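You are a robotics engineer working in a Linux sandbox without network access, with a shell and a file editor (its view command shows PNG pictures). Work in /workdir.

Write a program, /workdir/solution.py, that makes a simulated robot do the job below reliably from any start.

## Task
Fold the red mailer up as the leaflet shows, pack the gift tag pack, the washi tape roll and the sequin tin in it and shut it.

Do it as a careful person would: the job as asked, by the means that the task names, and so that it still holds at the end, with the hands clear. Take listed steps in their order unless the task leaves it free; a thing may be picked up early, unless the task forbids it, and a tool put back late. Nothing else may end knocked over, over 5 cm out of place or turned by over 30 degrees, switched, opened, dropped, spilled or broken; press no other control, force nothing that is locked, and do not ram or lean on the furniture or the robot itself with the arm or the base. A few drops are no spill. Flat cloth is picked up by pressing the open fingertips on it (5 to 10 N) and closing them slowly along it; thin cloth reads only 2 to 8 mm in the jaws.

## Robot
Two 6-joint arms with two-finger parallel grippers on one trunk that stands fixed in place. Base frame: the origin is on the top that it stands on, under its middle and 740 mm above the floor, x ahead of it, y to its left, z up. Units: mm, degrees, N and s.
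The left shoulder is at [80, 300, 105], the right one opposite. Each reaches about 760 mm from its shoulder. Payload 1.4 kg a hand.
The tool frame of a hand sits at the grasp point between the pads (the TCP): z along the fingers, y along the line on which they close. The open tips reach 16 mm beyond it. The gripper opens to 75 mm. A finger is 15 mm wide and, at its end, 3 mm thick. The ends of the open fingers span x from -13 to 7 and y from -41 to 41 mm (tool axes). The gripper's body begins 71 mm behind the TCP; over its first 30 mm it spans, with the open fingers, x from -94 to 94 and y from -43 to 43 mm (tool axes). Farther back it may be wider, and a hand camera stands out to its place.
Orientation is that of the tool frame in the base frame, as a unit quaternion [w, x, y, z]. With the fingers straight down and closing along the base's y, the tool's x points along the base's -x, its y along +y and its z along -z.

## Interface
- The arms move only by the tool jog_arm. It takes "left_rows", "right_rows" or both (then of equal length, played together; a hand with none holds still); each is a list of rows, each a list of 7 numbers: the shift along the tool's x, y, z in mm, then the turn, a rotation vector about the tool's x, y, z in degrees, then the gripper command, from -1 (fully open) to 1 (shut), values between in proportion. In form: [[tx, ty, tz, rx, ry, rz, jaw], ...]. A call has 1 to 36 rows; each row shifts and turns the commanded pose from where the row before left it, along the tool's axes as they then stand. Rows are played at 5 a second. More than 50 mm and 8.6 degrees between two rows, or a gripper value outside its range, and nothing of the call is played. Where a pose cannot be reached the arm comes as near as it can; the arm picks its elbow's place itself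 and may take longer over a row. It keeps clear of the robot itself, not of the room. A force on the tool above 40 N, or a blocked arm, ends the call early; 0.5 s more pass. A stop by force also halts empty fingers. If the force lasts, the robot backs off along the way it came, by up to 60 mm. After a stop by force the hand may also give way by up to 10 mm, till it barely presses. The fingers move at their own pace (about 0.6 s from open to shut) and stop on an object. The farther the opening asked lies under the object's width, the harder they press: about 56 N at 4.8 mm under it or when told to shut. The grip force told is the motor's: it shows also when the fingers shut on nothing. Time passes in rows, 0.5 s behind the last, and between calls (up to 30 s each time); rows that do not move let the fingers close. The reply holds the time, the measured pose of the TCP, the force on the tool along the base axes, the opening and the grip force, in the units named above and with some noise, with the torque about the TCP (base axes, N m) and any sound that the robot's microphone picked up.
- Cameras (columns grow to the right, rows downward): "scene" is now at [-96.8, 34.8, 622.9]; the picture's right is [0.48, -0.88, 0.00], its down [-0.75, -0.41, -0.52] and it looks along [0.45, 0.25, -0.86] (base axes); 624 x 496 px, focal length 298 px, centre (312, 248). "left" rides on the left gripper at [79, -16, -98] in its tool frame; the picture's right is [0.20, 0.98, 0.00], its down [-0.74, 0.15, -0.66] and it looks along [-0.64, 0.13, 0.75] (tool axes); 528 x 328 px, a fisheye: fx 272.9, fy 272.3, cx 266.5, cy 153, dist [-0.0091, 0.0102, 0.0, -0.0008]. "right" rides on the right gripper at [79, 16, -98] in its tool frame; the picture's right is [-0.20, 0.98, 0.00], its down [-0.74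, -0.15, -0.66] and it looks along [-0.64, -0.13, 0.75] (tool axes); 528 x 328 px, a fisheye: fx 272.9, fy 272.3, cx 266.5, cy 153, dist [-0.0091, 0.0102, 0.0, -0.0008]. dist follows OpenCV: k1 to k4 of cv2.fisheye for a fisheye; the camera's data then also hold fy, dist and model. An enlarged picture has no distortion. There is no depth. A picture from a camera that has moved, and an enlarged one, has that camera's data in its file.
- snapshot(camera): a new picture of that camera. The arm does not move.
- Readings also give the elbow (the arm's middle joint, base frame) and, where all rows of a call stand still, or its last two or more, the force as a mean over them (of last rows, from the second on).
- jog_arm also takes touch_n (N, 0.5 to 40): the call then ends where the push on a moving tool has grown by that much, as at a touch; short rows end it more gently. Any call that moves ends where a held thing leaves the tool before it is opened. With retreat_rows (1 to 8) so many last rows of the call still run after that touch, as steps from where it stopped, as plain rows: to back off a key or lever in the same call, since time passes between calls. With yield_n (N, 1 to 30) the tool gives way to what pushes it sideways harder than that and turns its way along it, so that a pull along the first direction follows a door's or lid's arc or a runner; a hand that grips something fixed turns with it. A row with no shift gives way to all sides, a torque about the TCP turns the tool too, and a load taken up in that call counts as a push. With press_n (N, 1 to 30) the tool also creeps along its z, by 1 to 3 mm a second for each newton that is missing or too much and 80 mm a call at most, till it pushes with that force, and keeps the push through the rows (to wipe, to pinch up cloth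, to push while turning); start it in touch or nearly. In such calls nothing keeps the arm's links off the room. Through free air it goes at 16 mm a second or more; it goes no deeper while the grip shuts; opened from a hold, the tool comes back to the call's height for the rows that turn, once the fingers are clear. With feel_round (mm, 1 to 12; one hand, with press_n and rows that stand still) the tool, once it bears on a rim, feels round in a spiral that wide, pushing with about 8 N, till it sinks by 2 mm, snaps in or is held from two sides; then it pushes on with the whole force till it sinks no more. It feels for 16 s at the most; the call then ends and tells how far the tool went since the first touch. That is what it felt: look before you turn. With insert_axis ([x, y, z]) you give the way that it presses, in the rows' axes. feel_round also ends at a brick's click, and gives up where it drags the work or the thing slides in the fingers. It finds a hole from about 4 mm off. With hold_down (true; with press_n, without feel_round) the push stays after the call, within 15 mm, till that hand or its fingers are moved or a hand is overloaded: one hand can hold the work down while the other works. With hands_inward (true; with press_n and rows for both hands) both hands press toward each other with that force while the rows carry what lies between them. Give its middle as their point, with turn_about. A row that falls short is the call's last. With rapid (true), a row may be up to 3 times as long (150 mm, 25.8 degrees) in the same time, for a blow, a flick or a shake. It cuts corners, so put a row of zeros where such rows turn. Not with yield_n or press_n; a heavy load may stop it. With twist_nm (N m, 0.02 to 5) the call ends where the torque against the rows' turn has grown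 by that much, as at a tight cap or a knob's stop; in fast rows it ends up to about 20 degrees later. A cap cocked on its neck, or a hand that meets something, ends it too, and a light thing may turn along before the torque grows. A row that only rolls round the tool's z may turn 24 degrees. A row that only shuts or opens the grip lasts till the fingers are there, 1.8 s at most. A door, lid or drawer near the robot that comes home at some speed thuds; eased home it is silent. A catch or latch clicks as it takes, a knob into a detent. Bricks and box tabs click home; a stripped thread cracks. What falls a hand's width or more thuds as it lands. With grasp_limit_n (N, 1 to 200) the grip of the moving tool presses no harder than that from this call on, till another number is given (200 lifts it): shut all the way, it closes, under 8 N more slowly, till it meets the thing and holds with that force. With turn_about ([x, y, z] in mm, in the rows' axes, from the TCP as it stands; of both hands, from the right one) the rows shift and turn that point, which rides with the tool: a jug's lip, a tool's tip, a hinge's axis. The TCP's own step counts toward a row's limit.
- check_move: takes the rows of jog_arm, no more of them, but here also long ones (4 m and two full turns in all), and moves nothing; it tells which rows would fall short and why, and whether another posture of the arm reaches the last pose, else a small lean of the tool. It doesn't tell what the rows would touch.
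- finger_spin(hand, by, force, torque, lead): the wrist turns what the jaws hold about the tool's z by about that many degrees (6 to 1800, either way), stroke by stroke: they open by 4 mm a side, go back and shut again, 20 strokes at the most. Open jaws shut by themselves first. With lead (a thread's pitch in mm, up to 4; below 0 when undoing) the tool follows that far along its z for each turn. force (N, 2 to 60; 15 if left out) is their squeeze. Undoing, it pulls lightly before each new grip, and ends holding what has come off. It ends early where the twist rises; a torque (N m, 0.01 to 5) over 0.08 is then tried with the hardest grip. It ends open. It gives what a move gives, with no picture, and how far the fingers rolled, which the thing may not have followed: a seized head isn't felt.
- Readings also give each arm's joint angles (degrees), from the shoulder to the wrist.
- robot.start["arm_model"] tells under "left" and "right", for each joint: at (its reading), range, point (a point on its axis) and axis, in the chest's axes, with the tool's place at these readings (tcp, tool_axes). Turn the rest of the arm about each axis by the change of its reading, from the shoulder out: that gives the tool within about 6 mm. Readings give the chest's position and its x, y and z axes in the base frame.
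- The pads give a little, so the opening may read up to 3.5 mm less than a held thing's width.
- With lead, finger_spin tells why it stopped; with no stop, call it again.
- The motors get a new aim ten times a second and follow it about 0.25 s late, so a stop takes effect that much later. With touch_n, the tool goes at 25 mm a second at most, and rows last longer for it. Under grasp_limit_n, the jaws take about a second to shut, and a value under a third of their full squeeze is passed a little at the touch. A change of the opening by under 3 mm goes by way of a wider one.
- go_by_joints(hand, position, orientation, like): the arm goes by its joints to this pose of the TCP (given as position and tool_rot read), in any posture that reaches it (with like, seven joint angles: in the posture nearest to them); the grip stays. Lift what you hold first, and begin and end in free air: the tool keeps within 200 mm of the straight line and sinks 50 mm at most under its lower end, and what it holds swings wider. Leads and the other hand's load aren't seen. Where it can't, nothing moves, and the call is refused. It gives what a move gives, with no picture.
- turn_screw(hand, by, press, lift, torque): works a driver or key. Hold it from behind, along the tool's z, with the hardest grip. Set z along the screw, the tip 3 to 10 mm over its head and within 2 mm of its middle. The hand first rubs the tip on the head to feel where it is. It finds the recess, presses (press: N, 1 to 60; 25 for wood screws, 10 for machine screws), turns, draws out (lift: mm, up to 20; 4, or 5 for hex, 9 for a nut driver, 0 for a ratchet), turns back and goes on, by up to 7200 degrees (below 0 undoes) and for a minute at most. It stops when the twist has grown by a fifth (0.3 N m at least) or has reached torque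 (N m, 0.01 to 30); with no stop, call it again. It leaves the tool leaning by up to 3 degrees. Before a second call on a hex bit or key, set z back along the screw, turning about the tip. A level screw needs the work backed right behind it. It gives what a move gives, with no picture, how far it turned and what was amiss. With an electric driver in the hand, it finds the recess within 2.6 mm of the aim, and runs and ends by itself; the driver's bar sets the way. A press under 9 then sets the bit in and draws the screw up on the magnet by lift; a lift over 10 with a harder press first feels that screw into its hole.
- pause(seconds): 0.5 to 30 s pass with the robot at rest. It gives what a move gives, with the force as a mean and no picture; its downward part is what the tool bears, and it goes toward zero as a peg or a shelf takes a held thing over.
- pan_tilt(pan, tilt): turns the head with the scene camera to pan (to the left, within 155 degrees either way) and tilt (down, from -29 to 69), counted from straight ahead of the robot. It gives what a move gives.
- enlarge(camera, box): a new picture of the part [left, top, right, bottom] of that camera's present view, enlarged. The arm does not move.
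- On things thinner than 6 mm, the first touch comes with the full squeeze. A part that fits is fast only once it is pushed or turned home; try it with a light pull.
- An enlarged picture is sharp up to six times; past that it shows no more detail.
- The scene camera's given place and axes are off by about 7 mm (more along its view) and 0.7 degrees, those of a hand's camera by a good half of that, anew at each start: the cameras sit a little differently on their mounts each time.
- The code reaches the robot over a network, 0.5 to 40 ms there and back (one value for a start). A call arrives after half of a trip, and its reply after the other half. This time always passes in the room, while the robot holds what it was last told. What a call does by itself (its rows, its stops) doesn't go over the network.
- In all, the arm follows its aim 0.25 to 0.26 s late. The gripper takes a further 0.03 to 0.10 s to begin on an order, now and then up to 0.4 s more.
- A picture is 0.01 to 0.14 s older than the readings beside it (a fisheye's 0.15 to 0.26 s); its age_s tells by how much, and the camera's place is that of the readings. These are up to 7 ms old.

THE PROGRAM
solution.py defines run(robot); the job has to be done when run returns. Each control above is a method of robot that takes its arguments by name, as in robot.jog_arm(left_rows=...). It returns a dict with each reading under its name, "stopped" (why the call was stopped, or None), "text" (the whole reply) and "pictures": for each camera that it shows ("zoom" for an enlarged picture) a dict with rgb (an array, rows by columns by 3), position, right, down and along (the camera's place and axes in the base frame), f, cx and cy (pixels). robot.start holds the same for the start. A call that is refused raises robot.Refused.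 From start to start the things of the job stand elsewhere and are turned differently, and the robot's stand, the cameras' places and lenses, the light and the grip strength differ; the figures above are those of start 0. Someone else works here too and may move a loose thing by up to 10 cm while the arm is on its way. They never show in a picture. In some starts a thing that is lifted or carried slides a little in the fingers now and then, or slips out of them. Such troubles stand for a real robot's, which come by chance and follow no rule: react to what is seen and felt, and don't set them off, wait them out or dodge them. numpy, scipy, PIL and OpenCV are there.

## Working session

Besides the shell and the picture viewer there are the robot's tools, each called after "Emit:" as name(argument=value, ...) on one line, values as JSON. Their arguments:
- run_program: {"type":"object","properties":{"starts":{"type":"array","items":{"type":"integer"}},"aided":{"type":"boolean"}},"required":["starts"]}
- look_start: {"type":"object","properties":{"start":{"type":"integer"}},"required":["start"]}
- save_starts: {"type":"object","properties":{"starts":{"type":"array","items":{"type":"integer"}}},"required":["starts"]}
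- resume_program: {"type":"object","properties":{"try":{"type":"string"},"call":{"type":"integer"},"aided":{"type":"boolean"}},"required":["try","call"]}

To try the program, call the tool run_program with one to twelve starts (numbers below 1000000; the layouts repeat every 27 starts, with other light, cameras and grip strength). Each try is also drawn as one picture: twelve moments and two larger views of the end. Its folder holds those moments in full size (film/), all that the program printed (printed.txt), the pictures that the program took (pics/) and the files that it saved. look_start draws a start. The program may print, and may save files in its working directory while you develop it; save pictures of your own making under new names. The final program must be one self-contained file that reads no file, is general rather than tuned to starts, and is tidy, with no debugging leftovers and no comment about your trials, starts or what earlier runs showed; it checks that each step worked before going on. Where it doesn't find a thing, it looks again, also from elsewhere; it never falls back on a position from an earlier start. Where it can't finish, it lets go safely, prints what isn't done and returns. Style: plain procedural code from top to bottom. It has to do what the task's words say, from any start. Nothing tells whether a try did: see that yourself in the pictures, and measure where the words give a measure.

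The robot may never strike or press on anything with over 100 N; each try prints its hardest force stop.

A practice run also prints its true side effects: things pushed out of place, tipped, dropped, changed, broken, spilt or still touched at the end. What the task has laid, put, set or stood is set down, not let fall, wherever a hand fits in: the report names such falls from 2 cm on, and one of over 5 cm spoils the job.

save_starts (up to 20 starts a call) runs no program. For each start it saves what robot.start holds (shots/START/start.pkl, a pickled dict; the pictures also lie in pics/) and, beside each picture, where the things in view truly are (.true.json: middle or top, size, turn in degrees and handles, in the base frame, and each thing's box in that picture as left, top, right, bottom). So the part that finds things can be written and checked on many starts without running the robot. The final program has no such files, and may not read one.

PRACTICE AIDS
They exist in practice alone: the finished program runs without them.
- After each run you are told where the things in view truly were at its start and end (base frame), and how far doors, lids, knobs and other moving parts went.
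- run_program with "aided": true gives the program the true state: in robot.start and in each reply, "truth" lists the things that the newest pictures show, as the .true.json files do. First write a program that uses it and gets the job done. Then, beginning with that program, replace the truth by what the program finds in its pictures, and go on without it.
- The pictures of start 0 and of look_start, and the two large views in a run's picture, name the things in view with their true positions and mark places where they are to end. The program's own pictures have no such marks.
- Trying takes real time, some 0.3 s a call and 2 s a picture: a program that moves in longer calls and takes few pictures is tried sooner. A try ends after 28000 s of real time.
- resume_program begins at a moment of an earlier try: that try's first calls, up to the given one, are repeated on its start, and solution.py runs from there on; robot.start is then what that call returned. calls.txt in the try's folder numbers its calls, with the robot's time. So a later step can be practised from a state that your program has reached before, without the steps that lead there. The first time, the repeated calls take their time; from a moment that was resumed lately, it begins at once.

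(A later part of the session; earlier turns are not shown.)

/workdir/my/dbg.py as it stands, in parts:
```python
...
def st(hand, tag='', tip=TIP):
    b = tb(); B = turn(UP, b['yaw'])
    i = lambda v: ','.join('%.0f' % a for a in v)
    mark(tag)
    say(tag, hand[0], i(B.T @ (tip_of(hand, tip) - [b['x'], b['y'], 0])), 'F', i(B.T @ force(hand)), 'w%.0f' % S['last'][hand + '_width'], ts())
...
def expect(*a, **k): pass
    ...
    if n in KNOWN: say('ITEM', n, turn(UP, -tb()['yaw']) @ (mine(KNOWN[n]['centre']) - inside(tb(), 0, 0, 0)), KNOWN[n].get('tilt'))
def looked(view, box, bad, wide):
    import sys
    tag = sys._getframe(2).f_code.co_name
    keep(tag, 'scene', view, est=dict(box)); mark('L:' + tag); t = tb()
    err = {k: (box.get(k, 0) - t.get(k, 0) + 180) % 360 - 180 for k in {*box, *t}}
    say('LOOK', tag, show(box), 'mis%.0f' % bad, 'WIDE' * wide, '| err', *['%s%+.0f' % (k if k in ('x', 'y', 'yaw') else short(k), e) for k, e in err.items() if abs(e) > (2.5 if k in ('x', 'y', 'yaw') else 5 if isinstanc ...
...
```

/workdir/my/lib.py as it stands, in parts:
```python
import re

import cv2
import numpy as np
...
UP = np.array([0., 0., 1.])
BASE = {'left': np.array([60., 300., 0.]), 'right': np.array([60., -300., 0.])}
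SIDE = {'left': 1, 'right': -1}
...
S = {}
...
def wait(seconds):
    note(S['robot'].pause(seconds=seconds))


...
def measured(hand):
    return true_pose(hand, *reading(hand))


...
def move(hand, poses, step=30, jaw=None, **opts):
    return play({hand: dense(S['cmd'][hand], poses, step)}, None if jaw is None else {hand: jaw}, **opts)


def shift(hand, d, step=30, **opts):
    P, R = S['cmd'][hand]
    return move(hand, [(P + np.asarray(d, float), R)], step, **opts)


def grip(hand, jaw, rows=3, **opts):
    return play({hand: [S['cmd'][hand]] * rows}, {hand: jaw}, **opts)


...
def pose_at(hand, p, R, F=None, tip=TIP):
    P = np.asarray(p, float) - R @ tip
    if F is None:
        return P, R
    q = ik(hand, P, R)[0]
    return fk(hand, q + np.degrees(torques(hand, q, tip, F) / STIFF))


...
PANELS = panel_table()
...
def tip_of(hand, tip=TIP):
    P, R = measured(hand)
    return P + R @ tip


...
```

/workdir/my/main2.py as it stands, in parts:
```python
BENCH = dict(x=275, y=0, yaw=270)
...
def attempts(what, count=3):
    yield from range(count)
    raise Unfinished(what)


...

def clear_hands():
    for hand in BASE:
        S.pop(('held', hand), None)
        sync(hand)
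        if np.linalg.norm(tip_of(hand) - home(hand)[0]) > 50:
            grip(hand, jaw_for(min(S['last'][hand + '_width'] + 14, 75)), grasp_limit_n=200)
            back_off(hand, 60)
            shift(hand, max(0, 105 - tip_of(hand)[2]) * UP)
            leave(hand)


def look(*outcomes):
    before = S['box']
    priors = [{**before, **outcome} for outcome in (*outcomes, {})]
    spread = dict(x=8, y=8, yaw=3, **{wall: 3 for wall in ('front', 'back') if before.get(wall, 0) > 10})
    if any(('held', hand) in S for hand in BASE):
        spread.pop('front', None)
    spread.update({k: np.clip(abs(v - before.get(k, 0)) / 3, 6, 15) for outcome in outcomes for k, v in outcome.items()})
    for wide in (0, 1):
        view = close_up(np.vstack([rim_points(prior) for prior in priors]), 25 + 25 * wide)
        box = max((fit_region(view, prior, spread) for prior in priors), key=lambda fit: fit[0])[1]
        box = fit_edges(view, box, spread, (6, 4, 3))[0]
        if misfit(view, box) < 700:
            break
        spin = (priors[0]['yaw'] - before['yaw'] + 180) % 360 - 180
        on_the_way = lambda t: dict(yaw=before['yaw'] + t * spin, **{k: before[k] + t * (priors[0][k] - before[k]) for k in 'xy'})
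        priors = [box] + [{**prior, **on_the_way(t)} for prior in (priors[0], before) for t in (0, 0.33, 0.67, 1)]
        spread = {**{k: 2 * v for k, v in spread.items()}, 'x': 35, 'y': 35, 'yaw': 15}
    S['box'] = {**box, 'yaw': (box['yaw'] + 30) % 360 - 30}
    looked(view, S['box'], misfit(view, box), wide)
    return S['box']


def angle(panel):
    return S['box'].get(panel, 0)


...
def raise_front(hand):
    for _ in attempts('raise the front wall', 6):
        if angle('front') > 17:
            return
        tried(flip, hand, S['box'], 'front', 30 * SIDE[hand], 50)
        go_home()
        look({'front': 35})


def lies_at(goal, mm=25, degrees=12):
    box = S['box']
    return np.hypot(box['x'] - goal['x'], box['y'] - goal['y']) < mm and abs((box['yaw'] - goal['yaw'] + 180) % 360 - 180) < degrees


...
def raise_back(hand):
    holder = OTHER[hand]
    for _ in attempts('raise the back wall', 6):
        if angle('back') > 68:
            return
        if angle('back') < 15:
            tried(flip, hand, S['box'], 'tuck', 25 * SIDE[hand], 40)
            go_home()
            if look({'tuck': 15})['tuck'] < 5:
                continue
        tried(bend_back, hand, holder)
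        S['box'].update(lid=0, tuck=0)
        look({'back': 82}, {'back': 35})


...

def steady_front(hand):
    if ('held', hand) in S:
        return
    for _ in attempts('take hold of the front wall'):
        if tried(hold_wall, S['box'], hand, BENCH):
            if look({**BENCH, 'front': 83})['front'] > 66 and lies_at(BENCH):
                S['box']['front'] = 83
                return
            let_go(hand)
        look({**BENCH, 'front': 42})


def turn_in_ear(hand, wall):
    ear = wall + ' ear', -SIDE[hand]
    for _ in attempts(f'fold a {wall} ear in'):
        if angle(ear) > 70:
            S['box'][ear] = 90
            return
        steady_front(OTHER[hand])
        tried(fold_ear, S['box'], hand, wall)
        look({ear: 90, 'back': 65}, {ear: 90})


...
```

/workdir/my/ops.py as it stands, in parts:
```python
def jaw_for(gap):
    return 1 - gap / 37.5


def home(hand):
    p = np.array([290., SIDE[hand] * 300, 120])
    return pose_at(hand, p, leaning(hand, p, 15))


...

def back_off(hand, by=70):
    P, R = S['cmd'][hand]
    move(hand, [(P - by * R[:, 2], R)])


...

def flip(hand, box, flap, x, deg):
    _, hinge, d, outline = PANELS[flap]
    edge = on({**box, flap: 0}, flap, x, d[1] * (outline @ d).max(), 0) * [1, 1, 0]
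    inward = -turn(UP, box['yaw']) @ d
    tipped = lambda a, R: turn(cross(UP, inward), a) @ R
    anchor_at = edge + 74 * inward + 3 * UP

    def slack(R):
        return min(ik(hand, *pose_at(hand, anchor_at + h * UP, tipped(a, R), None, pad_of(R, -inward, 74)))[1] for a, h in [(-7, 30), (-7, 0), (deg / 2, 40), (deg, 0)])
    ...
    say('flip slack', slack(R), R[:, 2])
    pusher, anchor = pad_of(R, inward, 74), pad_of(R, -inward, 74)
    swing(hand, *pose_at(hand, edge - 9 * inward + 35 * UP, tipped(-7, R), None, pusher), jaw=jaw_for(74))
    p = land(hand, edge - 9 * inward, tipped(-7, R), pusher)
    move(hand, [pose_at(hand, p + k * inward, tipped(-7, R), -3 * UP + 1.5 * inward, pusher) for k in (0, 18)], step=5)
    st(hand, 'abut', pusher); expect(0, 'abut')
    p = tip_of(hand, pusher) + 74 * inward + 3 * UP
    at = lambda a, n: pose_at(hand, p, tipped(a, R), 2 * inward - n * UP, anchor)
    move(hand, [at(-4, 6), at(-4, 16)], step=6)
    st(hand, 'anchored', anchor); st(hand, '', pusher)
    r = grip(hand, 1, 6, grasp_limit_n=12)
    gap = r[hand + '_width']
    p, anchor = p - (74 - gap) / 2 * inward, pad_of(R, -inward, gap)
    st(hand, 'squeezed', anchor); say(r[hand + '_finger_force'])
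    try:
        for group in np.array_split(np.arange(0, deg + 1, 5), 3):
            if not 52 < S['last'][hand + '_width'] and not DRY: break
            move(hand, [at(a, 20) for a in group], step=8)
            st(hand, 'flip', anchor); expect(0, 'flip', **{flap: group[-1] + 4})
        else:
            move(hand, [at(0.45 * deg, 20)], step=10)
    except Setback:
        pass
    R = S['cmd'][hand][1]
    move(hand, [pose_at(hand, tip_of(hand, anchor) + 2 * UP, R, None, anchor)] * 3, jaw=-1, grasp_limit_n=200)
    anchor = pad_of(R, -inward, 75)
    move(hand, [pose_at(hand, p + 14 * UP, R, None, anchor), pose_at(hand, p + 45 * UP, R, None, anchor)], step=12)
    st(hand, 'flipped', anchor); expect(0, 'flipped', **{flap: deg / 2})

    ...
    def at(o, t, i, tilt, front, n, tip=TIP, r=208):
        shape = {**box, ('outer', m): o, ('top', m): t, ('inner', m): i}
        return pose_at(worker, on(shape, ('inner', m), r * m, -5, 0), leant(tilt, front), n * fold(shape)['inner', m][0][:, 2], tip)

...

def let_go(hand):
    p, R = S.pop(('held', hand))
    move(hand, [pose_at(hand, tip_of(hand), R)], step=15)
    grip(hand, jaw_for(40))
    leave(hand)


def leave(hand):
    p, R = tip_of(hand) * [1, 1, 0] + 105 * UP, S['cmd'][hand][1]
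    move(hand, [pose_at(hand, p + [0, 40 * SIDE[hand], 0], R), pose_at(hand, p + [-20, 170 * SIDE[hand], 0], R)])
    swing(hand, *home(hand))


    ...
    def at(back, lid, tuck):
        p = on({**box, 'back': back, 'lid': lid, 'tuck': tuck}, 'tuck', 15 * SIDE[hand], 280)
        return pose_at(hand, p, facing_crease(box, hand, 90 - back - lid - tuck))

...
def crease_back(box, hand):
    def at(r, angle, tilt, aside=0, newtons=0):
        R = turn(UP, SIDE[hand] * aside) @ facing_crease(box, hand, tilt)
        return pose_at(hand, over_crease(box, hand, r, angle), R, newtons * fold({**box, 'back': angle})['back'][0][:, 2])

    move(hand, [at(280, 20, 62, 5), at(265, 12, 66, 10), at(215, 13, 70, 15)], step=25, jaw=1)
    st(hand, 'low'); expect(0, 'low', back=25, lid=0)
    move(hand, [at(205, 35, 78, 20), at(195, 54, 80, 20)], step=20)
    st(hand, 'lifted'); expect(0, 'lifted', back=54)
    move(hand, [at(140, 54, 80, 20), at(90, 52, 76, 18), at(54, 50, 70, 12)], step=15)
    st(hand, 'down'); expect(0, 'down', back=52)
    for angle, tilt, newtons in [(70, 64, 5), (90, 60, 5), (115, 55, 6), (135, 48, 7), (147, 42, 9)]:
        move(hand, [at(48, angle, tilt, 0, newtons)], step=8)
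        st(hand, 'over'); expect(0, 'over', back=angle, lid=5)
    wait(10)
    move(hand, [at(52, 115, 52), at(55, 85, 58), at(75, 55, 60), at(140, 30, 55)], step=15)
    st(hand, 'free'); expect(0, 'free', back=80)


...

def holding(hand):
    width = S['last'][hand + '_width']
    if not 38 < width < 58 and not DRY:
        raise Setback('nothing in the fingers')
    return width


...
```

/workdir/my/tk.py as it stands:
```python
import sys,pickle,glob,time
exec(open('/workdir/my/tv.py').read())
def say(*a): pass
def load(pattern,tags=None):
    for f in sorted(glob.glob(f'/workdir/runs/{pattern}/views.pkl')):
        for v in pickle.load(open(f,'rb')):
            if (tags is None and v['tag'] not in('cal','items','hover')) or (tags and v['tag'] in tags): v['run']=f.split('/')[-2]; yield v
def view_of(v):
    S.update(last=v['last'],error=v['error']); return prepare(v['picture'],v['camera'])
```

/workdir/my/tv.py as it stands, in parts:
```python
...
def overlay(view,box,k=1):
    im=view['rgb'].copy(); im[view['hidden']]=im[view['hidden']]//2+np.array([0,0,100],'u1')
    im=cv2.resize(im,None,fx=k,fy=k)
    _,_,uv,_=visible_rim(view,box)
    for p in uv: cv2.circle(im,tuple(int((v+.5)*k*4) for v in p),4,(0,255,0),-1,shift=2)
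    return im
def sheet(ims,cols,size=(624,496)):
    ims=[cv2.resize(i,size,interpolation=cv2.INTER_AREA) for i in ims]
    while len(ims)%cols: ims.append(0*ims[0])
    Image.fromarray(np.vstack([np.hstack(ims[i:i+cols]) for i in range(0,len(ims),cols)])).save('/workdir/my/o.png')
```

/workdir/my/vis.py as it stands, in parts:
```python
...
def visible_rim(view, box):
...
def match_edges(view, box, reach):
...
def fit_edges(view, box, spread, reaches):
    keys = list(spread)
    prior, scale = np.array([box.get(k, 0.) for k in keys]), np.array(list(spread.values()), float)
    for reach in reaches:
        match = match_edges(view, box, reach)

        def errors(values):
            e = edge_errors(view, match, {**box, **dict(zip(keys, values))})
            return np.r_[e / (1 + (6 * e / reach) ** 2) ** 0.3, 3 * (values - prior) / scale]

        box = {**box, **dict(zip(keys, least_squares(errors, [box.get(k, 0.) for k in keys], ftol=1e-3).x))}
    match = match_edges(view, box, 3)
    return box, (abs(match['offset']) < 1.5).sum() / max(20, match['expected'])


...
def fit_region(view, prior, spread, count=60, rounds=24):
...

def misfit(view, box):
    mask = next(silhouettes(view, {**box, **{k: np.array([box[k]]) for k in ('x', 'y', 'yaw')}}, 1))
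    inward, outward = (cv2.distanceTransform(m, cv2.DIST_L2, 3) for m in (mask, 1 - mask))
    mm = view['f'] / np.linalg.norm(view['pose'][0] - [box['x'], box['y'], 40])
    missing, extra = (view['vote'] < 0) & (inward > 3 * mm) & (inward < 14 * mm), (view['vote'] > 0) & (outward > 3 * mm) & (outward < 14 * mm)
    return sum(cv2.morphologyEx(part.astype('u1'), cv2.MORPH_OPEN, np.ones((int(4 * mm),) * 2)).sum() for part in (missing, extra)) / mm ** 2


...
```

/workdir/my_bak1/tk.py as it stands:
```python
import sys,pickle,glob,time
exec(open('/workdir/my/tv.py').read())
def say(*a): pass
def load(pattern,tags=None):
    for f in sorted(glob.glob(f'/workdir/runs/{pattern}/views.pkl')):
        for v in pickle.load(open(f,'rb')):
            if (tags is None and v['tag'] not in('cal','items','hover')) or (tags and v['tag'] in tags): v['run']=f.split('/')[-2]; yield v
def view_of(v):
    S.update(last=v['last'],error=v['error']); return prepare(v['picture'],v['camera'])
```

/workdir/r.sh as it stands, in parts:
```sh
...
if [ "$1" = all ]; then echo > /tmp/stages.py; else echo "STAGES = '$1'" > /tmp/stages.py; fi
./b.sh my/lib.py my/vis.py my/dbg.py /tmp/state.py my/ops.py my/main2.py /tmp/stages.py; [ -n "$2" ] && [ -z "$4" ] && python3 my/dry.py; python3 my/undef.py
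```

```bash
cd /workdir && for s in 0 1 3 4 9 13; do echo "== $s"; grep -E '^(flip|abut|anch|squeezed|LOOK raise_|STOP|SETB)' runs/077_start$s/lines.txt | cut -c1-110 | awk '/^LOOK raise_back/ && /B[0-9][0-9]/ {exit} {print}' | grep -v slack| head -24; done; tail -8 runs/077_start5/lines.txt | cut -c1-170
```

```text
== 0
abut r -31,-132,2 F -1,-5,5 w75 (225,26,101) 
anchored r -31,-61,3 F 0,1,19 w75 (225,26,101) 
squeezed r -30,-65,3 F 0,-1,17 w60 (228,26,101) 
flip r -32,-61,1 F 1,-4,23 w60 (228,26,101) F17
flip r -33,-59,1 F 2,-3,23 w60 (228,26,101) F37
flip r -33,-59,1 F 1,-3,23 w60 (228,26,101) F53
flipped r -30,-61,43 F -4,3,-1 w75 (227,26,101) F20
LOOK raise_front (228,26,101) F20 mis300  | err
abut r -25,309,2 F -1,6,7 w75 (265,92,181) F49
anchored r -25,238,4 F 0,-1,22 w74 (265,92,181) F49
squeezed r -24,238,4 F -1,2,22 w64 (266,87,181) F49
flip r -24,236,4 F 0,4,23 w63 (266,87,181) F49 T13
flip r -24,234,4 F -1,4,22 w62 (266,87,181) F49 T30
flip r -24,227,-3 F -0,-1,17 w40 (266,87,181) F49 T16
flipped r -31,243,41 F 1,-1,-1 w74 (262,96,180) F49 T16
LOOK raise_back (262,97,180) F50 T9 mis89  | err T-7
== 1
STOP None ['row 13 (row 13: joint 4 at its end (1 is at the shoulder); short by 19.0 mm and 5.0 degrees)']
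abut r -31,-132,4 F 3,-6,7 w75 (275,12,93) 
anchored r -31,-61,5 F 0,2,18 w75 (275,12,93) 
squeezed r -31,-65,4 F -0,-2,18 w60 (279,13,93) 
flip r -35,-62,3 F 2,-4,24 w60 (279,13,93) F17
flip r -37,-60,4 F 2,-2,25 w59 (279,13,93) F37
flip r -38,-60,4 F 2,-2,24 w59 (279,13,93) F53
flipped r -31,-64,45 F 2,-1,-0 w75 (277,13,93) F18
LOOK raise_front (276,13,93) F18 mis132  | err
abut r -27,311,4 F 1,7,8 w75 (260,93,180) F48
anchored r -26,241,5 F -2,-2,23 w74 (260,93,180) F48
squeezed r -27,241,5 F -2,1,22 w63 (260,87,180) F48
flip r -26,239,4 F -0,6,25 w62 (260,87,180) F48 T13
flip r -26,237,5 F -1,3,23 w60 (260,87,180) F48 T29
flip r -24,238,2 F -0,5,20 w56 (260,87,180) F48 T43
flipped r -23,240,41 F 1,-0,-0 w75 (260,91,180) F48 T15
LOOK raise_back (259,91,180) F49 T9 mis195  | err T-6
== 3
abut l 29,-132,2 F -0,-6,6 w75 (222,20,86) 
anchored l 28,-60,4 F 0,1,18 w74 (222,20,86) 
squeezed l 28,-61,3 F -0,-1,20 w64 (225,20,86) 
flip l 30,-58,2 F -2,-5,23 w63 (225,20,86) F18
flip l 31,-57,1 F -2,-3,23 w61 (225,20,86) F38
flip l 31,-57,1 F -0,-4,20 w61 (225,20,86) F53
flipped l 29,-59,39 F 1,1,-1 w75 (223,20,86) F19
LOOK raise_front (223,20,86) F18 mis256  | err
abut l 24,309,3 F 0,6,6 w75 (265,-91,-1) F48
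anchored l 23,239,5 F 1,-3,20 w75 (265,-91,-1) F48
squeezed l 22,241,4 F 1,-0,21 w63 (266,-86,-1) F48
flip l 22,239,4 F 0,5,25 w62 (266,-86,-1) F48 T13
flip l 22,237,5 F -0,5,21 w61 (266,-86,-1) F48 T29
flip l 22,239,2 F -0,3,19 w55 (266,-86,-1) F48 T43
flipped l 21,240,42 F 0,0,-2 w75 (265,-88,-1) F48 T15
LOOK raise_back (264,-88,-1) F49 T7 mis157  | err T-9
== 4
abut l 30,-132,2 F 1,-6,7 w75 (261,32,57) 
anchored l 30,-60,4 F 2,3,18 w75 (261,32,57) 
squeezed l 30,-69,2 F 2,-0,18 w56 (263,30,57) 
flip l 29,-62,1 F 2,-4,24 w56 (263,31,57) F18
STOP stopped in row 8 (left hand): the arm was blocked (hand on something outside); the commanded pose is now 
flipped l 31,-60,32 F 1,1,-1 w75 (255,32,60) F9
LOOK raise_front (256,31,60) F9 mis127  | err
abut l 29,-132,2 F 1,-6,5 w75 (255,32,60) F9
anchored l 30,-60,3 F 1,1,18 w74 (255,32,60) F9
squeezed l 30,-64,2 F 2,-1,18 w61 (258,30,60) F9
flip l 30,-57,-0 F 0,-4,22 w61 (258,30,60) F27
STOP stopped in row 8 (left hand): the arm was blocked; the commanded pose is now the measured one []
flipped l 31,-56,33 F -0,1,-2 w75 (249,35,61) F15
LOOK raise_front (249,34,61) F15 mis141  | err
abut l 29,-129,2 F 1,-6,7 w75 (249,34,61) F14
anchored l 30,-57,3 F 2,2,19 w75 (249,34,61) F14
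squeezed l 30,-62,2 F 2,-1,19 w61 (252,32,61) F14
flip l 30,-55,-1 F 2,-5,23 w61 (252,32,61) F33
STOP stopped in row 8 (left hand): the arm was blocked (hand on something outside); the commanded pose is now 
flipped l 33,-48,31 F -0,0,-2 w75 (249,31,62) F23
LOOK raise_front (250,30,62) F21 mis143  | err
abut l 25,310,1 F -1,6,6 w75 (264,-85,-0) F47
anchored l 25,239,3 F -0,-2,21 w75 (264,-85,-0) F47
squeezed l 24,240,3 F 1,2,21 w63 (265,-80,-0) F47
== 9
abut l 32,-132,-2 F 1,-7,8 w75 (246,39,54) 
anchored l 32,-58,2 F 1,-5,20 w75 (246,39,54) 
squeezed l 32,-59,3 F 1,-5,20 w73 (247,38,54) 
flip l 32,-35,-3 F 3,0,26 w32 (248,38,54) 
flipped l 30,-56,37 F 1,3,-2 w75 (245,39,54) 
LOOK raise_front (244,40,54)  mis56  | err
abut l 30,-131,2 F 1,-6,6 w75 (245,39,54) 
anchored l 30,-60,4 F 1,0,19 w74 (245,39,54) 
squeezed l 30,-66,3 F 1,-0,19 w58 (247,38,54) 
flip l 31,-60,2 F 2,-5,23 w58 (247,38,54) F18
STOP stopped in row 8 (left hand): the arm was blocked (hand on something outside); the commanded pose is now 
flipped l 31,-51,33 F 1,-0,-0 w75 (246,38,54) F12
LOOK raise_front (245,39,54) F12 mis82  | err
abut l 29,-131,2 F -0,-5,6 w75 (246,38,54) F12
anchored l 29,-59,4 F 2,1,19 w74 (246,38,54) F12
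squeezed l 28,-63,3 F 1,0,19 w60 (249,36,54) F11
flip l 29,-56,1 F 2,-4,25 w60 (249,36,54) F29
STOP stopped in row 8 (left hand): the arm was blocked; the commanded pose is now the measured one []
flipped l 31,-48,33 F -0,1,-1 w75 (247,36,54) F18
LOOK raise_front (247,37,54) F18 mis95  | err
abut l 25,311,2 F -1,5,5 w75 (270,-85,-1) F45
anchored l 25,240,4 F 3,-3,22 w74 (270,-85,-1) F45
squeezed l 24,241,4 F 1,2,22 w62 (271,-80,-1) F45
flip l 24,241,3 F 0,3,24 w59 (271,-80,-1) F45
== 13
abut r -30,-132,2 F -0,-6,6 w75 (252,-5,115) 
anchored r -31,-60,4 F -2,3,19 w75 (252,-5,115) 
squeezed r -31,-66,3 F -1,-1,19 w59 (255,-4,115) 
flip r -32,-61,2 F -2,-5,23 w59 (255,-4,115) F17
STOP stopped in row 8 (right hand): the arm was blocked (hand on something outside); the commanded pose is now
flipped r -35,-53,31 F -0,0,-1 w75 (253,-5,115) F12
LOOK raise_front (254,-5,115) F11 mis171  | err
abut r -31,-129,2 F -0,-5,6 w75 (253,-5,115) F12
anchored r -32,-57,4 F -2,1,20 w75 (253,-5,115) F12
squeezed r -31,-60,3 F -2,-0,18 w63 (256,-4,115) F12
flip r -33,-54,0 F -2,-5,24 w62 (256,-4,115) F31
STOP stopped in row 8 (right hand): the arm was blocked; the commanded pose is now the measured one []
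flipped r -34,-50,34 F 0,1,-1 w75 (254,-5,114) F22
LOOK raise_front (255,-5,115) F20 mis176  | err
abut r -27,310,3 F 2,6,7 w75 (261,91,179) F48
anchored r -25,239,5 F -1,-2,22 w75 (261,91,179) F48
squeezed r -26,241,4 F -1,1,23 w62 (261,85,179) F47
flip r -25,240,4 F -0,5,25 w61 (261,85,179) F47 T12
flip r -26,239,4 F -1,4,22 w58 (261,85,179) F47 T28
flip r -25,232,-4 F 1,4,16 w35 (261,86,179) F47 T13
flipped r -24,246,40 F 1,0,-3 w75 (259,92,179) F47 T11
LOOK raise_back (258,91,180) F47 T6 mis72  | err T-5
ear r 120,-27,36 F 0,0,-1 w0 (272,4,270) F82 B72 fe+97
ear r 88,-28,35 F 2,-1,-0 w0 (272,4,270) F82 B72 fe+108
ear r 58,-54,26 F 1,2,-0 w0 (272,4,270) F82 B72 fe+168
5s r 58,-53,26 F 0,2,1 w0 (271,4,270) F82 B72 fe+168
free r 167,-18,55 F -2,-2,-1 w0 (271,4,270) F82 B72 fe+101
LOOK turn_in_ear (270,4,271) F83 B72 mis0  | err fe+-102
NOT DONE fold a front ear in
STOP stopped in row 1 (left hand): the force on the tool passed its limit at 40 N (the readings are from after the stop); the commanded pose is now the measured one []
```

```bash
cd /workdir && cat my/tv.py; grep -E '^(flip|abut|anch|squeezed|LOOK raise_|STOP|SETB)' runs/077_start9/lines.txt | cut -c1-110 | sed -n 24,70p | grep -v slack; grep -h "LOOK raise_back" runs/077_*/lines.txt | grep -v "B[0-9][0-9]" | cut -c1-80
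```

```text
import sys,json,glob,time
exec(open('/workdir/my/lib.py').read()); exec(open('/workdir/my/vis.py').read())
from PIL import Image
class Rb: pass
def overlay(view,box,k=1):
    im=view['rgb'].copy(); im[view['hidden']]=im[view['hidden']]//2+np.array([0,0,100],'u1')
    im=cv2.resize(im,None,fx=k,fy=k)
    _,_,uv,_=visible_rim(view,box)
    for p in uv: cv2.circle(im,tuple(int((v+.5)*k*4) for v in p),4,(0,255,0),-1,shift=2)
    return im
def sheet(ims,cols,size=(624,496)):
    ims=[cv2.resize(i,size,interpolation=cv2.INTER_AREA) for i in ims]
    while len(ims)%cols: ims.append(0*ims[0])
    Image.fromarray(np.vstack([np.hstack(ims[i:i+cols]) for i in range(0,len(ims),cols)])).save('/workdir/my/o.png')
abut l 25,311,2 F -1,5,5 w75 (270,-85,-1) F45
anchored l 25,240,4 F 3,-3,22 w74 (270,-85,-1) F45
squeezed l 24,241,4 F 1,2,22 w62 (271,-80,-1) F45
flip l 24,241,3 F 0,3,24 w59 (271,-80,-1) F45
flip l 24,225,-2 F -1,1,19 w27 (272,-78,-1) F45
flipped l 24,239,40 F -1,-0,-0 w75 (272,-81,0) F45
LOOK raise_back (270,-80,-1) F45 T-3 mis140  | err
abut l 24,310,2 F -1,5,7 w75 (272,-81,0) F45
anchored l 23,240,3 F 3,-2,22 w74 (272,-81,0) F45
squeezed l 24,241,4 F 3,1,21 w62 (271,-76,0) F45
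flip l 24,240,4 F 1,4,23 w61 (271,-77,0) F45 T13
flip l 24,225,-3 F -1,1,20 w26 (272,-75,0) F45
flipped l 21,240,41 F -1,1,-1 w75 (271,-78,0) F45
LOOK raise_back (270,-77,-0) F45 T-3 mis134  | err
abut l 24,310,2 F -1,5,5 w75 (271,-78,0) F45
anchored l 25,239,4 F 1,-3,23 w75 (271,-78,0) F45
squeezed l 23,239,4 F 3,1,22 w64 (272,-73,0) F45
flip l 23,237,4 F -0,5,24 w64 (272,-73,0) F45 T13
flip l 23,228,-0 F -1,-1,19 w41 (272,-73,0) F45 T3
flipped l 19,237,38 F -0,0,-1 w75 (272,-74,0) F45 T3
LOOK raise_back (270,-73,0) F45 mis144  | err
abut l 21,310,2 F -1,5,6 w75 (272,-74,0) F45 T3
anchored l 21,240,4 F 3,-3,22 w75 (272,-74,0) F45 T3
squeezed l 20,242,4 F 2,2,22 w62 (272,-69,0) F44 T3
flip l 20,242,3 F 1,5,24 w57 (272,-69,0) F44 T15
flip l 20,240,3 F 1,4,21 w56 (272,-69,0) F44 T30
flip l 20,240,2 F -0,4,20 w55 (272,-69,0) F44 T44
flipped l 16,240,40 F -1,1,-1 w75 (272,-70,0) F44 T18
LOOK raise_back (270,-70,0) F46 T12 mis139  | err T-6
LOOK raise_back (270,-48,2) F37 B80 mis126  | err
LOOK raise_back (262,97,180) F50 T9 mis89  | err T-7
LOOK raise_back (259,91,180) F49 T9 mis195  | err T-6
LOOK raise_back (265,-87,-0) F47 T11 mis166  | err T-5
LOOK raise_back (260,88,178) F45 T7 mis89  | err T-5
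LOOK raise_back (258,91,180) F47 T6 mis72  | err T-5
LOOK raise_back (261,97,179) F47 T3 mis99  | err T-6
LOOK raise_back (261,93,179) F48 T14 mis91  | err T-7
LOOK raise_back (267,-89,-0) F50 T6 mis275  | err T-10
LOOK raise_back (264,-88,-1) F49 T7 mis157  | err T-9
LOOK raise_back (261,-89,0) F47 T6 mis158  | err T-6
LOOK raise_back (265,-87,-1) F47 T8 mis157  | err T-7
LOOK raise_back (260,96,180) F48 T7 mis281  | err
LOOK raise_back (270,-80,-1) F45 T-3 mis140  | err
LOOK raise_back (270,-77,-0) F45 T-3 mis134  | err
LOOK raise_back (270,-73,0) F45 mis144  | err
LOOK raise_back (270,-70,0) F46 T12 mis139  | err T-6
```

```bash
cd /workdir && cat > my/e23.py <<'E'
exec(open('/workdir/my/tk.py').read())
ims=[]
for v in load('077_start[239]',['raise_back']):
    if v['truth'].get('back',0)>20: continue
    view=view_of(v); t=v['truth']; e=v['est']
    print(v['run'],t.get('tuck'),t.get('lid'),t.get('back'),v['tilt'],round(e['tuck']))
    if len(ims)<4 and t['tuck']>10: ims+= [overlay(view,e,2),overlay(view,{**e,'tuck':t['tuck']},2)]
sheet(ims,2,(800,636))
E
python3 my/e23.py
```

```text
077_start2 16.1 -0.2 -0.0 0 6
077_start3 15.4 -0.1 -0.0 0 7
077_start9 0.3 -0.0 -0.0 0 -3
077_start9 0.2 -0.0 -0.0 0 -3
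077_start9 2.9 0.0 -0.0 0 -1
077_start9 17.7 -0.0 -0.0 0 12
```

View /workdir/my/o.png

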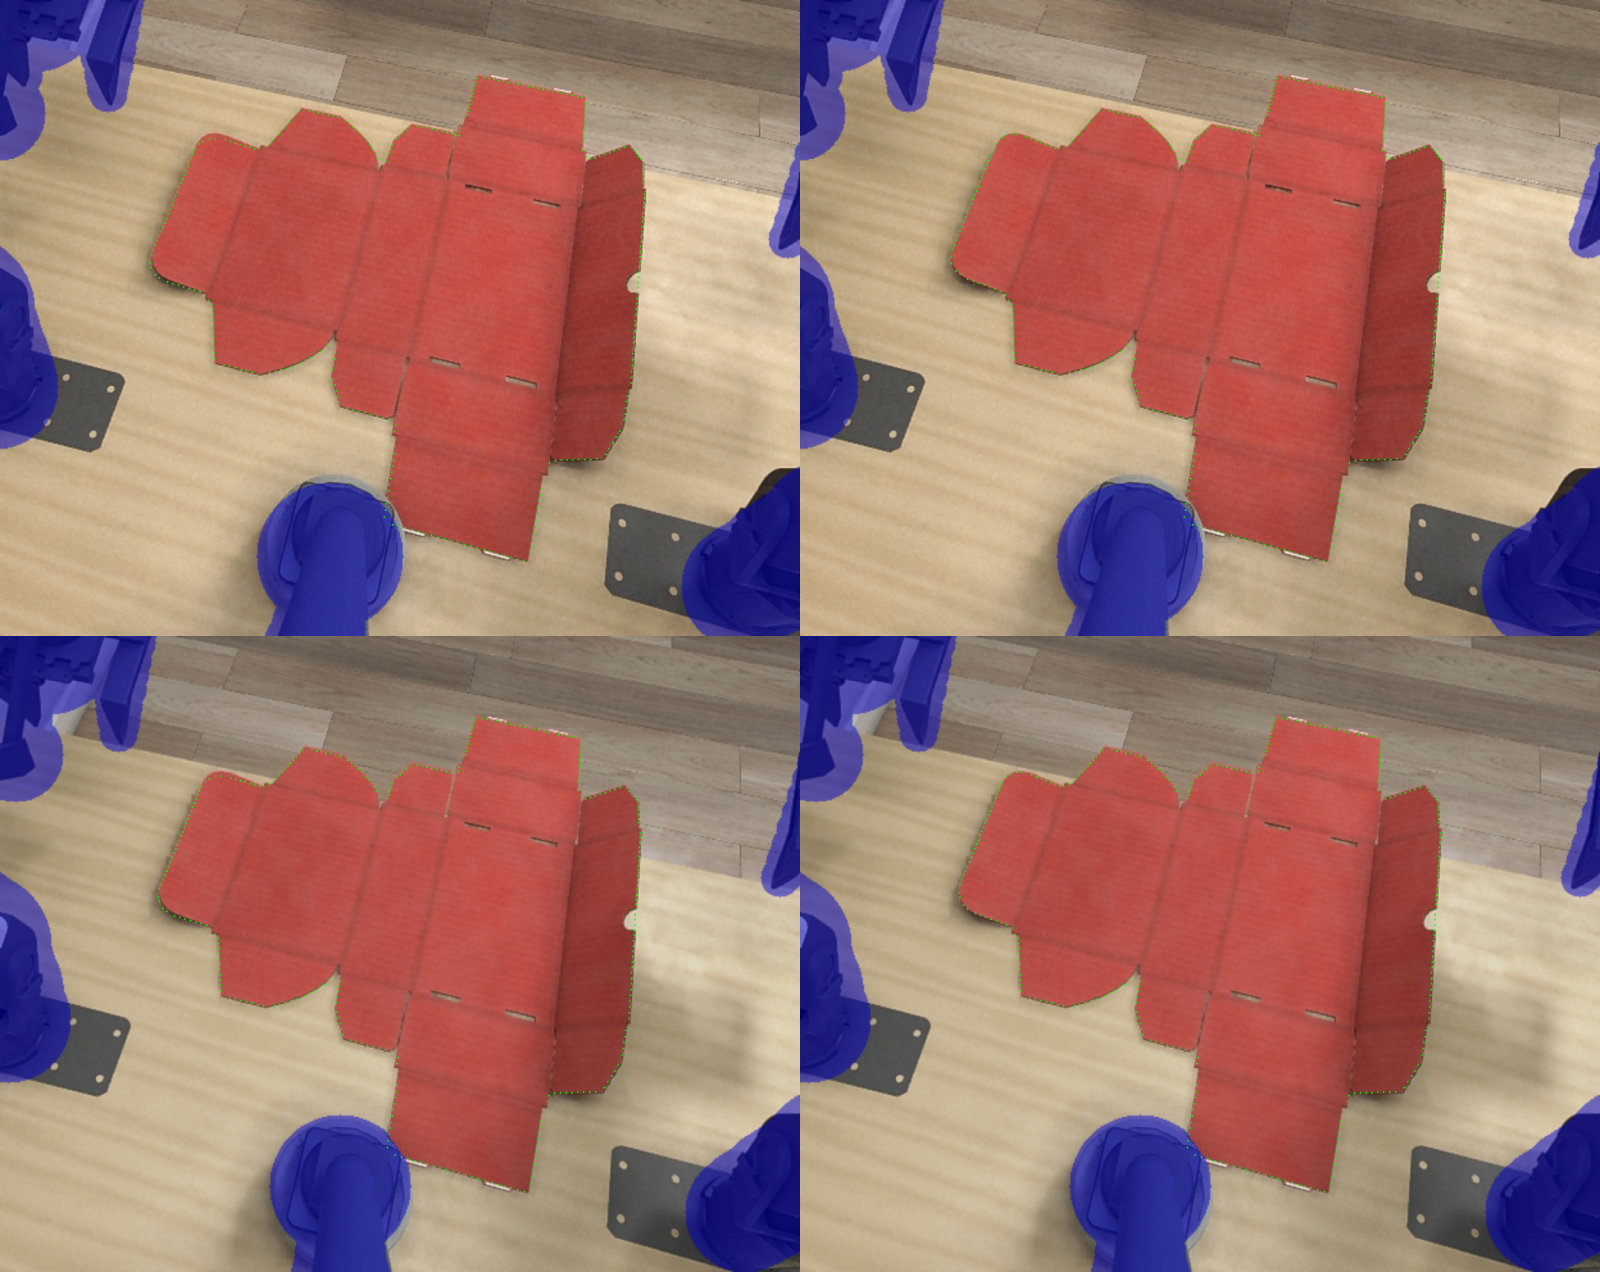

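```bash
cd /workdir && cat > my/e24.py <<'E'
exec(open('/workdir/my/tk.py').read())
ims=[]
keys=list(PANELS)
for v in load('077_start*',['turn_in_ear','steady_front']):
    view=view_of(v); t=v['truth']; e=v['est']
    m=1 if abs(t.get(('inner',1),0))<30 else -1
    ear=('front ear',m); out=[]
    if abs(t.get(('outer',m),0))>10 or t['front']<75: continue
    for a in (0,90):
        b={**e,ear:a,'front':83}
        b=fit_edges(view,b,{ear:10,'front':3},(6,4,3))[0]
        mt=match_edges(view,b,3); loc,own,uv,n=visible_rim(view,b)
        out.append('%d:%d/%d(%.0f)'%(a,((mt['owner']==keys.index(ear))&(abs(mt['offset'])<2)).sum(),(own==keys.index(ear)).sum(),b[ear]))
    print(v['run'][4:],v['tag'][:6],m,round(t[ear]),*out)
    if v['run'] in('077_start5','077_start2') and len(ims)<4: ims.append(cv2.resize(view['rgb'],None,fx=2,fy=2)[200:800,350:1100])
sheet(ims,2,(750,600))
E
python3 my/e24.py | awk '{printf "%s | ", $0; if (NR%2==0) print ""}' | head -40
```

```text
start0 steady 1 0 0:22/22(-1) 90:0/10(90) | start0 turn_i 1 95 0:10/21(-1) 90:10/10(96) | 
start0 turn_i 1 95 0:10/21(-0) 90:10/10(96) | start0 steady -1 0 0:12/22(-1) 90:0/10(90) | 
start0 steady -1 0 0:11/21(-1) 90:0/10(90) | start0 steady -1 0 0:8/21(-1) 90:0/10(90) | 
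start1 steady 1 0 0:21/21(0) 90:0/10(90) | start1 turn_i 1 96 0:11/21(0) 90:10/10(98) | 
start1 turn_i 1 96 0:10/21(0) 90:10/10(98) | start1 steady -1 0 0:10/22(-1) 90:0/10(90) | 
start1 steady -1 0 0:5/22(-2) 90:0/10(90) | start1 steady -1 0 0:8/22(-2) 90:0/10(90) | 
start10 steady 1 0 0:22/22(-1) 90:0/10(90) | start10 steady 1 0 0:21/21(-1) 90:0/10(90) | 
start10 turn_i 1 99 0:10/21(-1) 90:5/10(100) | start10 turn_i 1 99 0:10/21(-0) 90:9/10(100) | 
start10 turn_i 1 100 0:10/21(-0) 90:6/10(100) | start11 steady 1 0 0:21/21(-0) 90:0/10(90) | 
start11 steady 1 0 0:21/21(-0) 90:0/10(90) | start11 steady 1 0 0:21/21(-0) 90:0/10(90) | 
start13 steady 1 0 0:21/21(-1) 90:0/10(90) | start13 turn_i 1 97 0:11/22(-2) 90:10/10(98) | 
start13 turn_i 1 99 0:10/22(-2) 90:10/10(100) | start13 turn_i 1 99 0:11/23(-3) 90:10/10(100) | 
start13 steady -1 0 0:14/20(1) 90:0/10(90) | start13 steady -1 0 0:15/21(-0) 90:0/10(90) | 
start13 steady -1 0 0:16/21(0) 90:0/10(90) | start14 steady 1 0 0:21/21(-0) 90:0/10(90) | 
start14 steady 1 0 0:21/21(0) 90:0/10(90) | start14 turn_i 1 97 0:10/21(0) 90:10/10(99) | 
start14 turn_i 1 101 0:10/21(1) 90:7/10(100) | start14 turn_i 1 101 0:10/21(1) 90:0/10(98) | 
start14 steady -1 0 0:9/22(-2) 90:0/10(90) | start14 steady -1 0 0:8/21(-0) 90:0/10(90) | 
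start14 steady -1 0 0:8/21(-1) 90:0/10(90) | start2 steady 1 0 0:21/21(-0) 90:0/10(90) | 
start2 turn_i 1 99 0:11/22(-1) 90:10/10(100) | start2 turn_i 1 99 0:11/22(-1) 90:10/10(101) | 
start2 steady -1 0 0:21/21(-0) 90:0/10(90) | start2 turn_i -1 93 0:10/22(-2) 90:10/10(96) | 
start2 turn_i -1 93 0:10/22(-1) 90:10/10(95) | start3 steady 1 0 0:21/21(-0) 90:0/10(90) | 
start3 steady 1 0 0:22/22(-0) 90:0/10(90) | start3 turn_i 1 98 0:10/21(0) 90:10/10(100) | 
start3 turn_i 1 100 0:11/21(0) 90:6/10(100) | start3 turn_i 1 100 0:10/21(0) 90:0/10(92) | 
start3 steady -1 0 0:9/21(-1) 90:0/10(90) | start3 steady -1 0 0:8/22(-1) 90:0/10(90) | 
start3 steady -1 0 0:6/21(-1) 90:0/10(90) | start4 steady 1 0 0:22/22(-1) 90:0/10(90) | 
start4 steady 1 0 0:22/22(-1) 90:0/10(90) | start4 steady 1 0 0:22/22(-1) 90:0/10(90) | 
start5 steady 1 1 0:21/21(-0) 90:0/10(90) | start5 turn_i 1 97 0:10/22(-1) 90:7/10(99) | 
start5 turn_i 1 97 0:11/22(-1) 90:7/10(99) | start5 turn_i 1 101 0:11/22(-1) 90:0/10(90) | 
start6 steady 1 0 0:21/21(-0) 90:0/10(90) | start6 turn_i 1 96 0:10/22(-1) 90:10/10(98) | 
start6 turn_i 1 96 0:10/21(-0) 90:10/10(98) | start6 steady -1 0 0:21/21(-0) 90:0/10(90) | 
start6 turn_i -1 96 0:10/21(-1) 90:10/10(98) | start6 turn_i -1 96 0:10/21(-1) 90:10/10(98) | 
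start9 steady 1 0 0:21/21(-1) 90:0/10(90) | start9 turn_i 1 97 0:10/23(-3) 90:7/10(99) | 
start9 turn_i 1 101 0:11/23(-3) 90:10/10(101) | start9 turn_i 1 101 0:11/23(-3) 90:10/10(101) | 
start9 steady -1 0 0:12/21(-1) 90:0/10(90) | start9 steady -1 0 0:16/21(0) 90:0/10(90) | 
start9 steady -1 0 0:11/21(0) 90:0/10(90) | 
```

View /workdir/my/o.png

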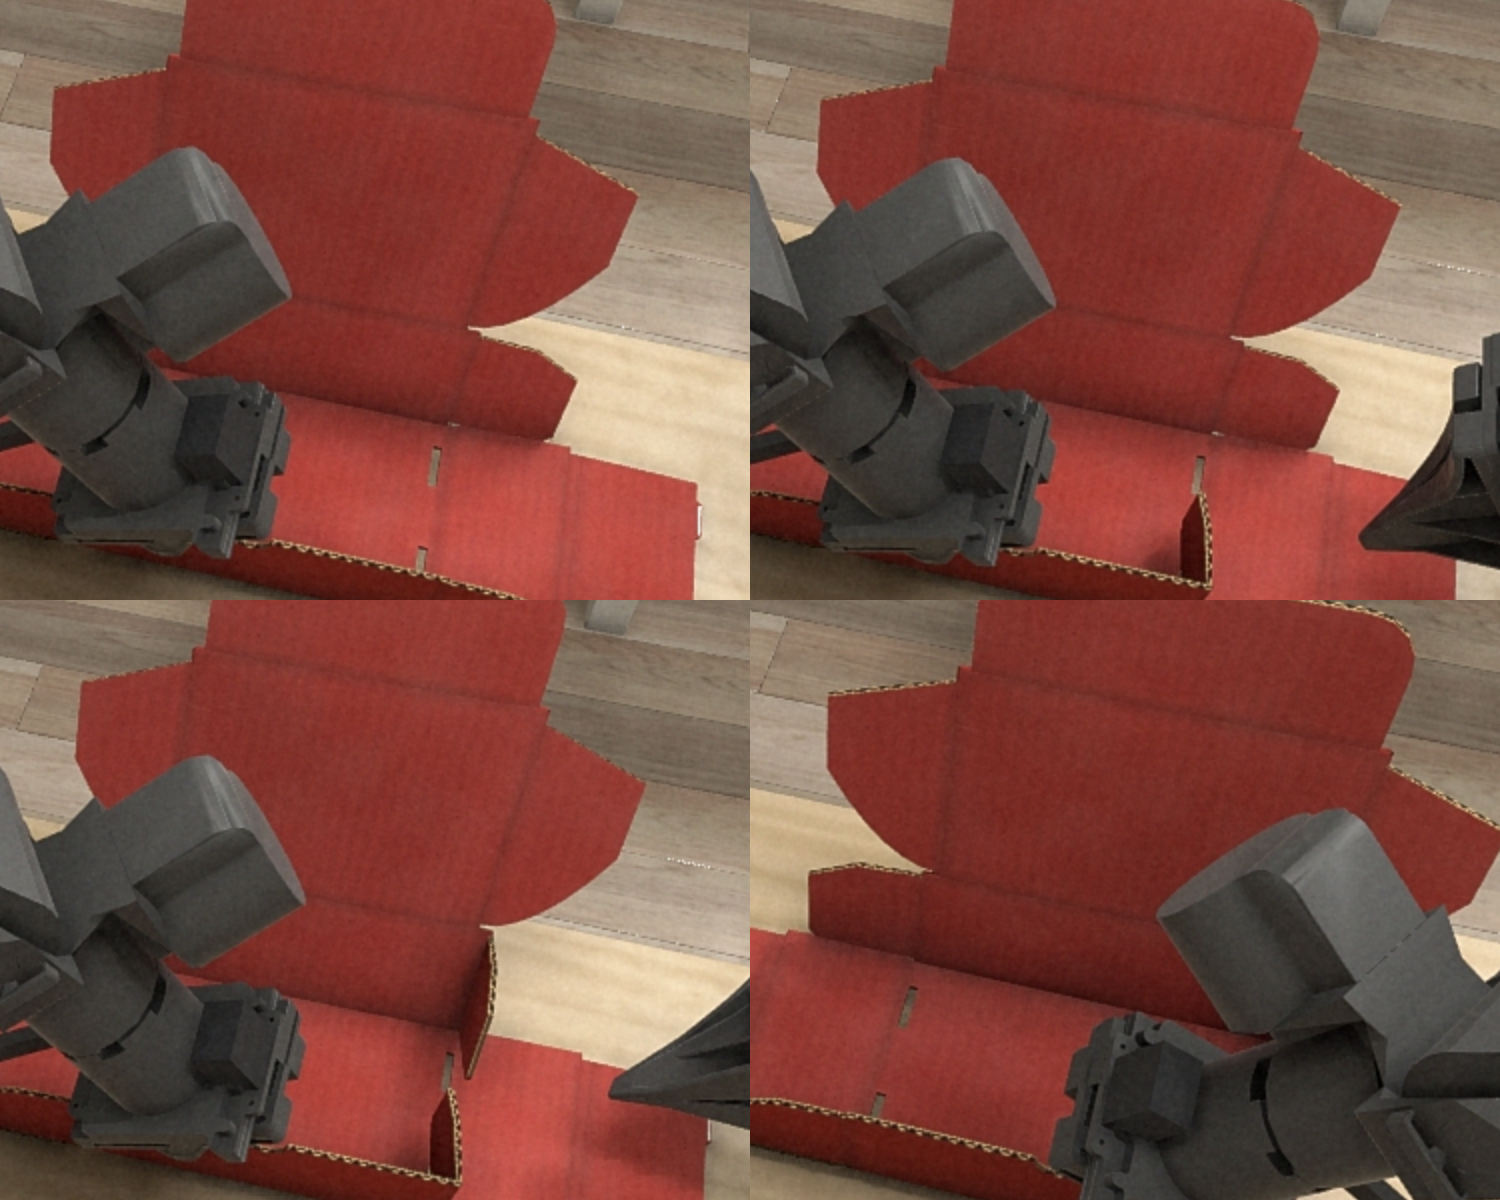

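```bash
cd /workdir && cp -r my my_bak2 && python3 - <<'E'
import re
def sub(f,a,b,n=1):
    s=open(f).read(); assert s.count(a)>=1,(f,a); assert n==0 or s.count(a)==n,(f,a,s.count(a)); open(f,'w').write(s.replace(a,b))
V,O,M,L='my/vis.py','my/ops.py','my/main2.py','my/lib.py'
sub(V,"    return box, (abs(match['offset']) < 1.5).sum() / max(20, match['expected'])","    return box, 2 * (abs(match['offset']) < 2).sum() - match['expected']")
sub(V,"def misfit(view, box):","""def best_fit(view, priors, spread):
    fits = []
    for prior in priors:
        overlap, box = fit_region(view, prior, spread)
        box, edges = fit_edges(view, box, spread, (6, 4, 3))
        fits.append((overlap + 25 * edges, box))
    return max(fits, key=lambda fit: fit[0])[1]


def misfit(view, box):""")
sub(M,"""        box = max((fit_region(view, prior, spread) for prior in priors), key=lambda fit: fit[0])[1]
        box = fit_edges(view, box, spread, (6, 4, 3))[0]
""","""        box = best_fit(view, priors, spread)
""")
# flips
sub(O,"def flip(hand, box, flap, x, deg):","def flip(hand, box, flap, x, deg, dip):")
sub(O,"move(hand, [at(-4, 6), at(-4, 16)], step=6)","move(hand, [at(-dip, 6), at(-dip, 16)], step=6)")
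sub(O,"""        for group in np.array_split(np.arange(0, deg + 1, 5), 3):
            if not 52 < S['last'][hand + '_width'] and not DRY: break
            move(hand, [at(a, 20) for a in group], step=8)
            st(hand, 'flip', anchor); expect(0, 'flip', **{flap: group[-1] + 4})
        else:
""","""        for group in np.array_split(np.linspace(-2, deg, 24), 4):
            if not 50 < S['last'][hand + '_width'] and not DRY: break
            move(hand, [at(a, 20) for a in group])
            st(hand, 'flip', anchor); expect(0, 'flip', **{flap: group[-1] + 4})
        else:
            wait(2)
""")
sub(M,"""    for _ in attempts('raise the front wall', 6):""","""    for attempt in attempts('raise the front wall', 7):""")
sub(M,"'front', 30 * SIDE[hand], 50)","'front', 30 * SIDE[hand], 52, DIPS[attempt % 3])")
sub(M,"""    for _ in attempts('raise the back wall', 6):""","""    for attempt in attempts('raise the back wall', 7):""")
sub(M,"'tuck', 25 * SIDE[hand], 40)","'tuck', 25 * SIDE[hand], 40, DIPS[attempt % 3])")
sub(M,"['tuck'] < 5:","['tuck'] < 3:")
sub(M,"TABLE = ","DIPS = 5, 7, 3\nTABLE = ")
# dwell
sub(O,"    wait(10)\n","    for _ in range(DWELL()): wait(30); st(hand, 'dwell')\n")
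open('my/dbg.py','a').write("def DWELL(): return 1 + int(abs(S['robot'].start['left_position'][2]) * 10) % 3\n")
# hold checks
sub(M,"""            if look({**BENCH, 'front': 83})['front'] > 66 and lies_at(BENCH):
                S['box']['front'] = 83
                return
            let_go(hand)
        look({**BENCH, 'front': 42})""","""            S['box']['front'] = 83
            look(BENCH)
            if pinching(hand) and lies_at(BENCH):
                return
            let_go(hand)
        look({**BENCH, 'front': 45})""")
sub(O,"def back_off(","""def pinching(hand):
    return 1 < S['last'][hand + '_width'] < 6 or DRY


def back_off(""")
sub(M,"look({ear: 90, 'back': 65}, {ear: 90})","look({ear: 97} if wall == 'front' else {ear: 88, 'back': angle('back') - 8})")
a=open(M).read(); i=a.index('def clear_hands'); j=a.index('def look')
open(M,'w').write(a[:i]+'''def clear_hands():
    for hand in sorted(BASE, key=lambda h: ('held', h) in S):
        if np.linalg.norm(S['cmd'][hand][0] - home(hand)[0]) > 5:
            for step in (unload, set_down, part_fingers, back_off, leave):
                with suppress(Setback):
                    step(hand)


'''+a[j:])
sub(L,"import re\n","import re\nfrom contextlib import suppress\n")
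sub(O,"""def let_go(hand):
    p, R = S.pop(('held', hand))
    move(hand, [pose_at(hand, tip_of(hand), R)], step=15)
    grip(hand, jaw_for(40))
    leave(hand)
""","""def unload(hand):
    R = S.pop(('held', hand), measured(hand))[1]
    move(hand, [pose_at(hand, tip_of(hand), R)], step=15)


def set_down(hand):
    if S.pop(('load', hand), False) and S['last'][hand + '_width'] > 12:
        shift(hand, -tip_of(hand)[2] * UP, step=5, touch_n=8)


def part_fingers(hand):
    grip(hand, jaw_for(np.clip(S['last'][hand + '_width'] + 12, 40, 75)), grasp_limit_n=200)


def let_go(hand):
    unload(hand)
    part_fingers(hand)
    leave(hand)
""")
sub(O,"    holding(hand)\n    move(hand, [pose_at(hand, p + 32 * UP, R)], step=15)","    holding(hand)\n    S['load', hand] = True\n    move(hand, [pose_at(hand, p + 32 * UP, R)], step=15)")
sub(O,"    st(hand, 'down')\n    grip(hand, jaw_for(S['last'][hand + '_width'] + 12 if","    st(hand, 'down')\n    del S['load', hand]\n    grip(hand, jaw_for(S['last'][hand + '_width'] + 12 if")
E
cat > my/e25.py <<'E'
exec(open('/workdir/my/tk.py').read())
import time
for v in load('077_start*',['turn_in_ear','steady_front']):
    view=view_of(v); t=v['truth']; e=v['est']
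    m=1 if abs(t.get(('inner',1),0))<30 else -1
    ear=('front ear',m)
    if abs(t.get(('outer',m),0))>10 or t['front']<75 or (m<0 and t['inner',1]<80) or abs(t['back ear',m])>30: continue
    b={**e,ear:0,'front':83}
    r=best_fit(view,[{**b,ear:97},b],{'x':8,'y':8,'yaw':3,'back':3,ear:15})
    print(v['run'][9:],m,round(t[ear]),round(r[ear]),end=' | ')
E
time python3 my/e25.py
```

```text
0 1 0 0 | 0 1 95 97 | 1 1 0 0 | 1 1 96 98 | 10 1 0 -1 | 10 1 0 -1 | 10 1 99 101 | 10 1 99 101 | 10 1 100 102 | 11 1 0 0 | 11 1 0 -1 | 11 1 0 0 | 13 1 0 0 | 13 1 97 -2 | 13 1 99 100 | 14 1 0 1 | 14 1 0 1 | 14 1 97 99 | 14 1 101 102 | 2 1 0 0 | 2 1 99 101 | 2 -1 0 -1 | 2 -1 93 96 | 3 1 0 0 | 3 1 0 1 | 3 1 98 100 | 3 1 100 102 | 4 1 0 0 | 4 1 0 1 | 4 1 0 0 | 5 1 1 0 | 5 1 97 99 | 5 1 97 99 | 5 1 101 102 | 6 1 0 0 | 6 1 96 98 | 6 -1 0 -1 | 6 -1 96 98 | 9 1 0 0 | 9 1 97 -4 | 9 1 101 102 | 
real	0m18.089s
user	0m17.989s
sys	0m0.228s
```

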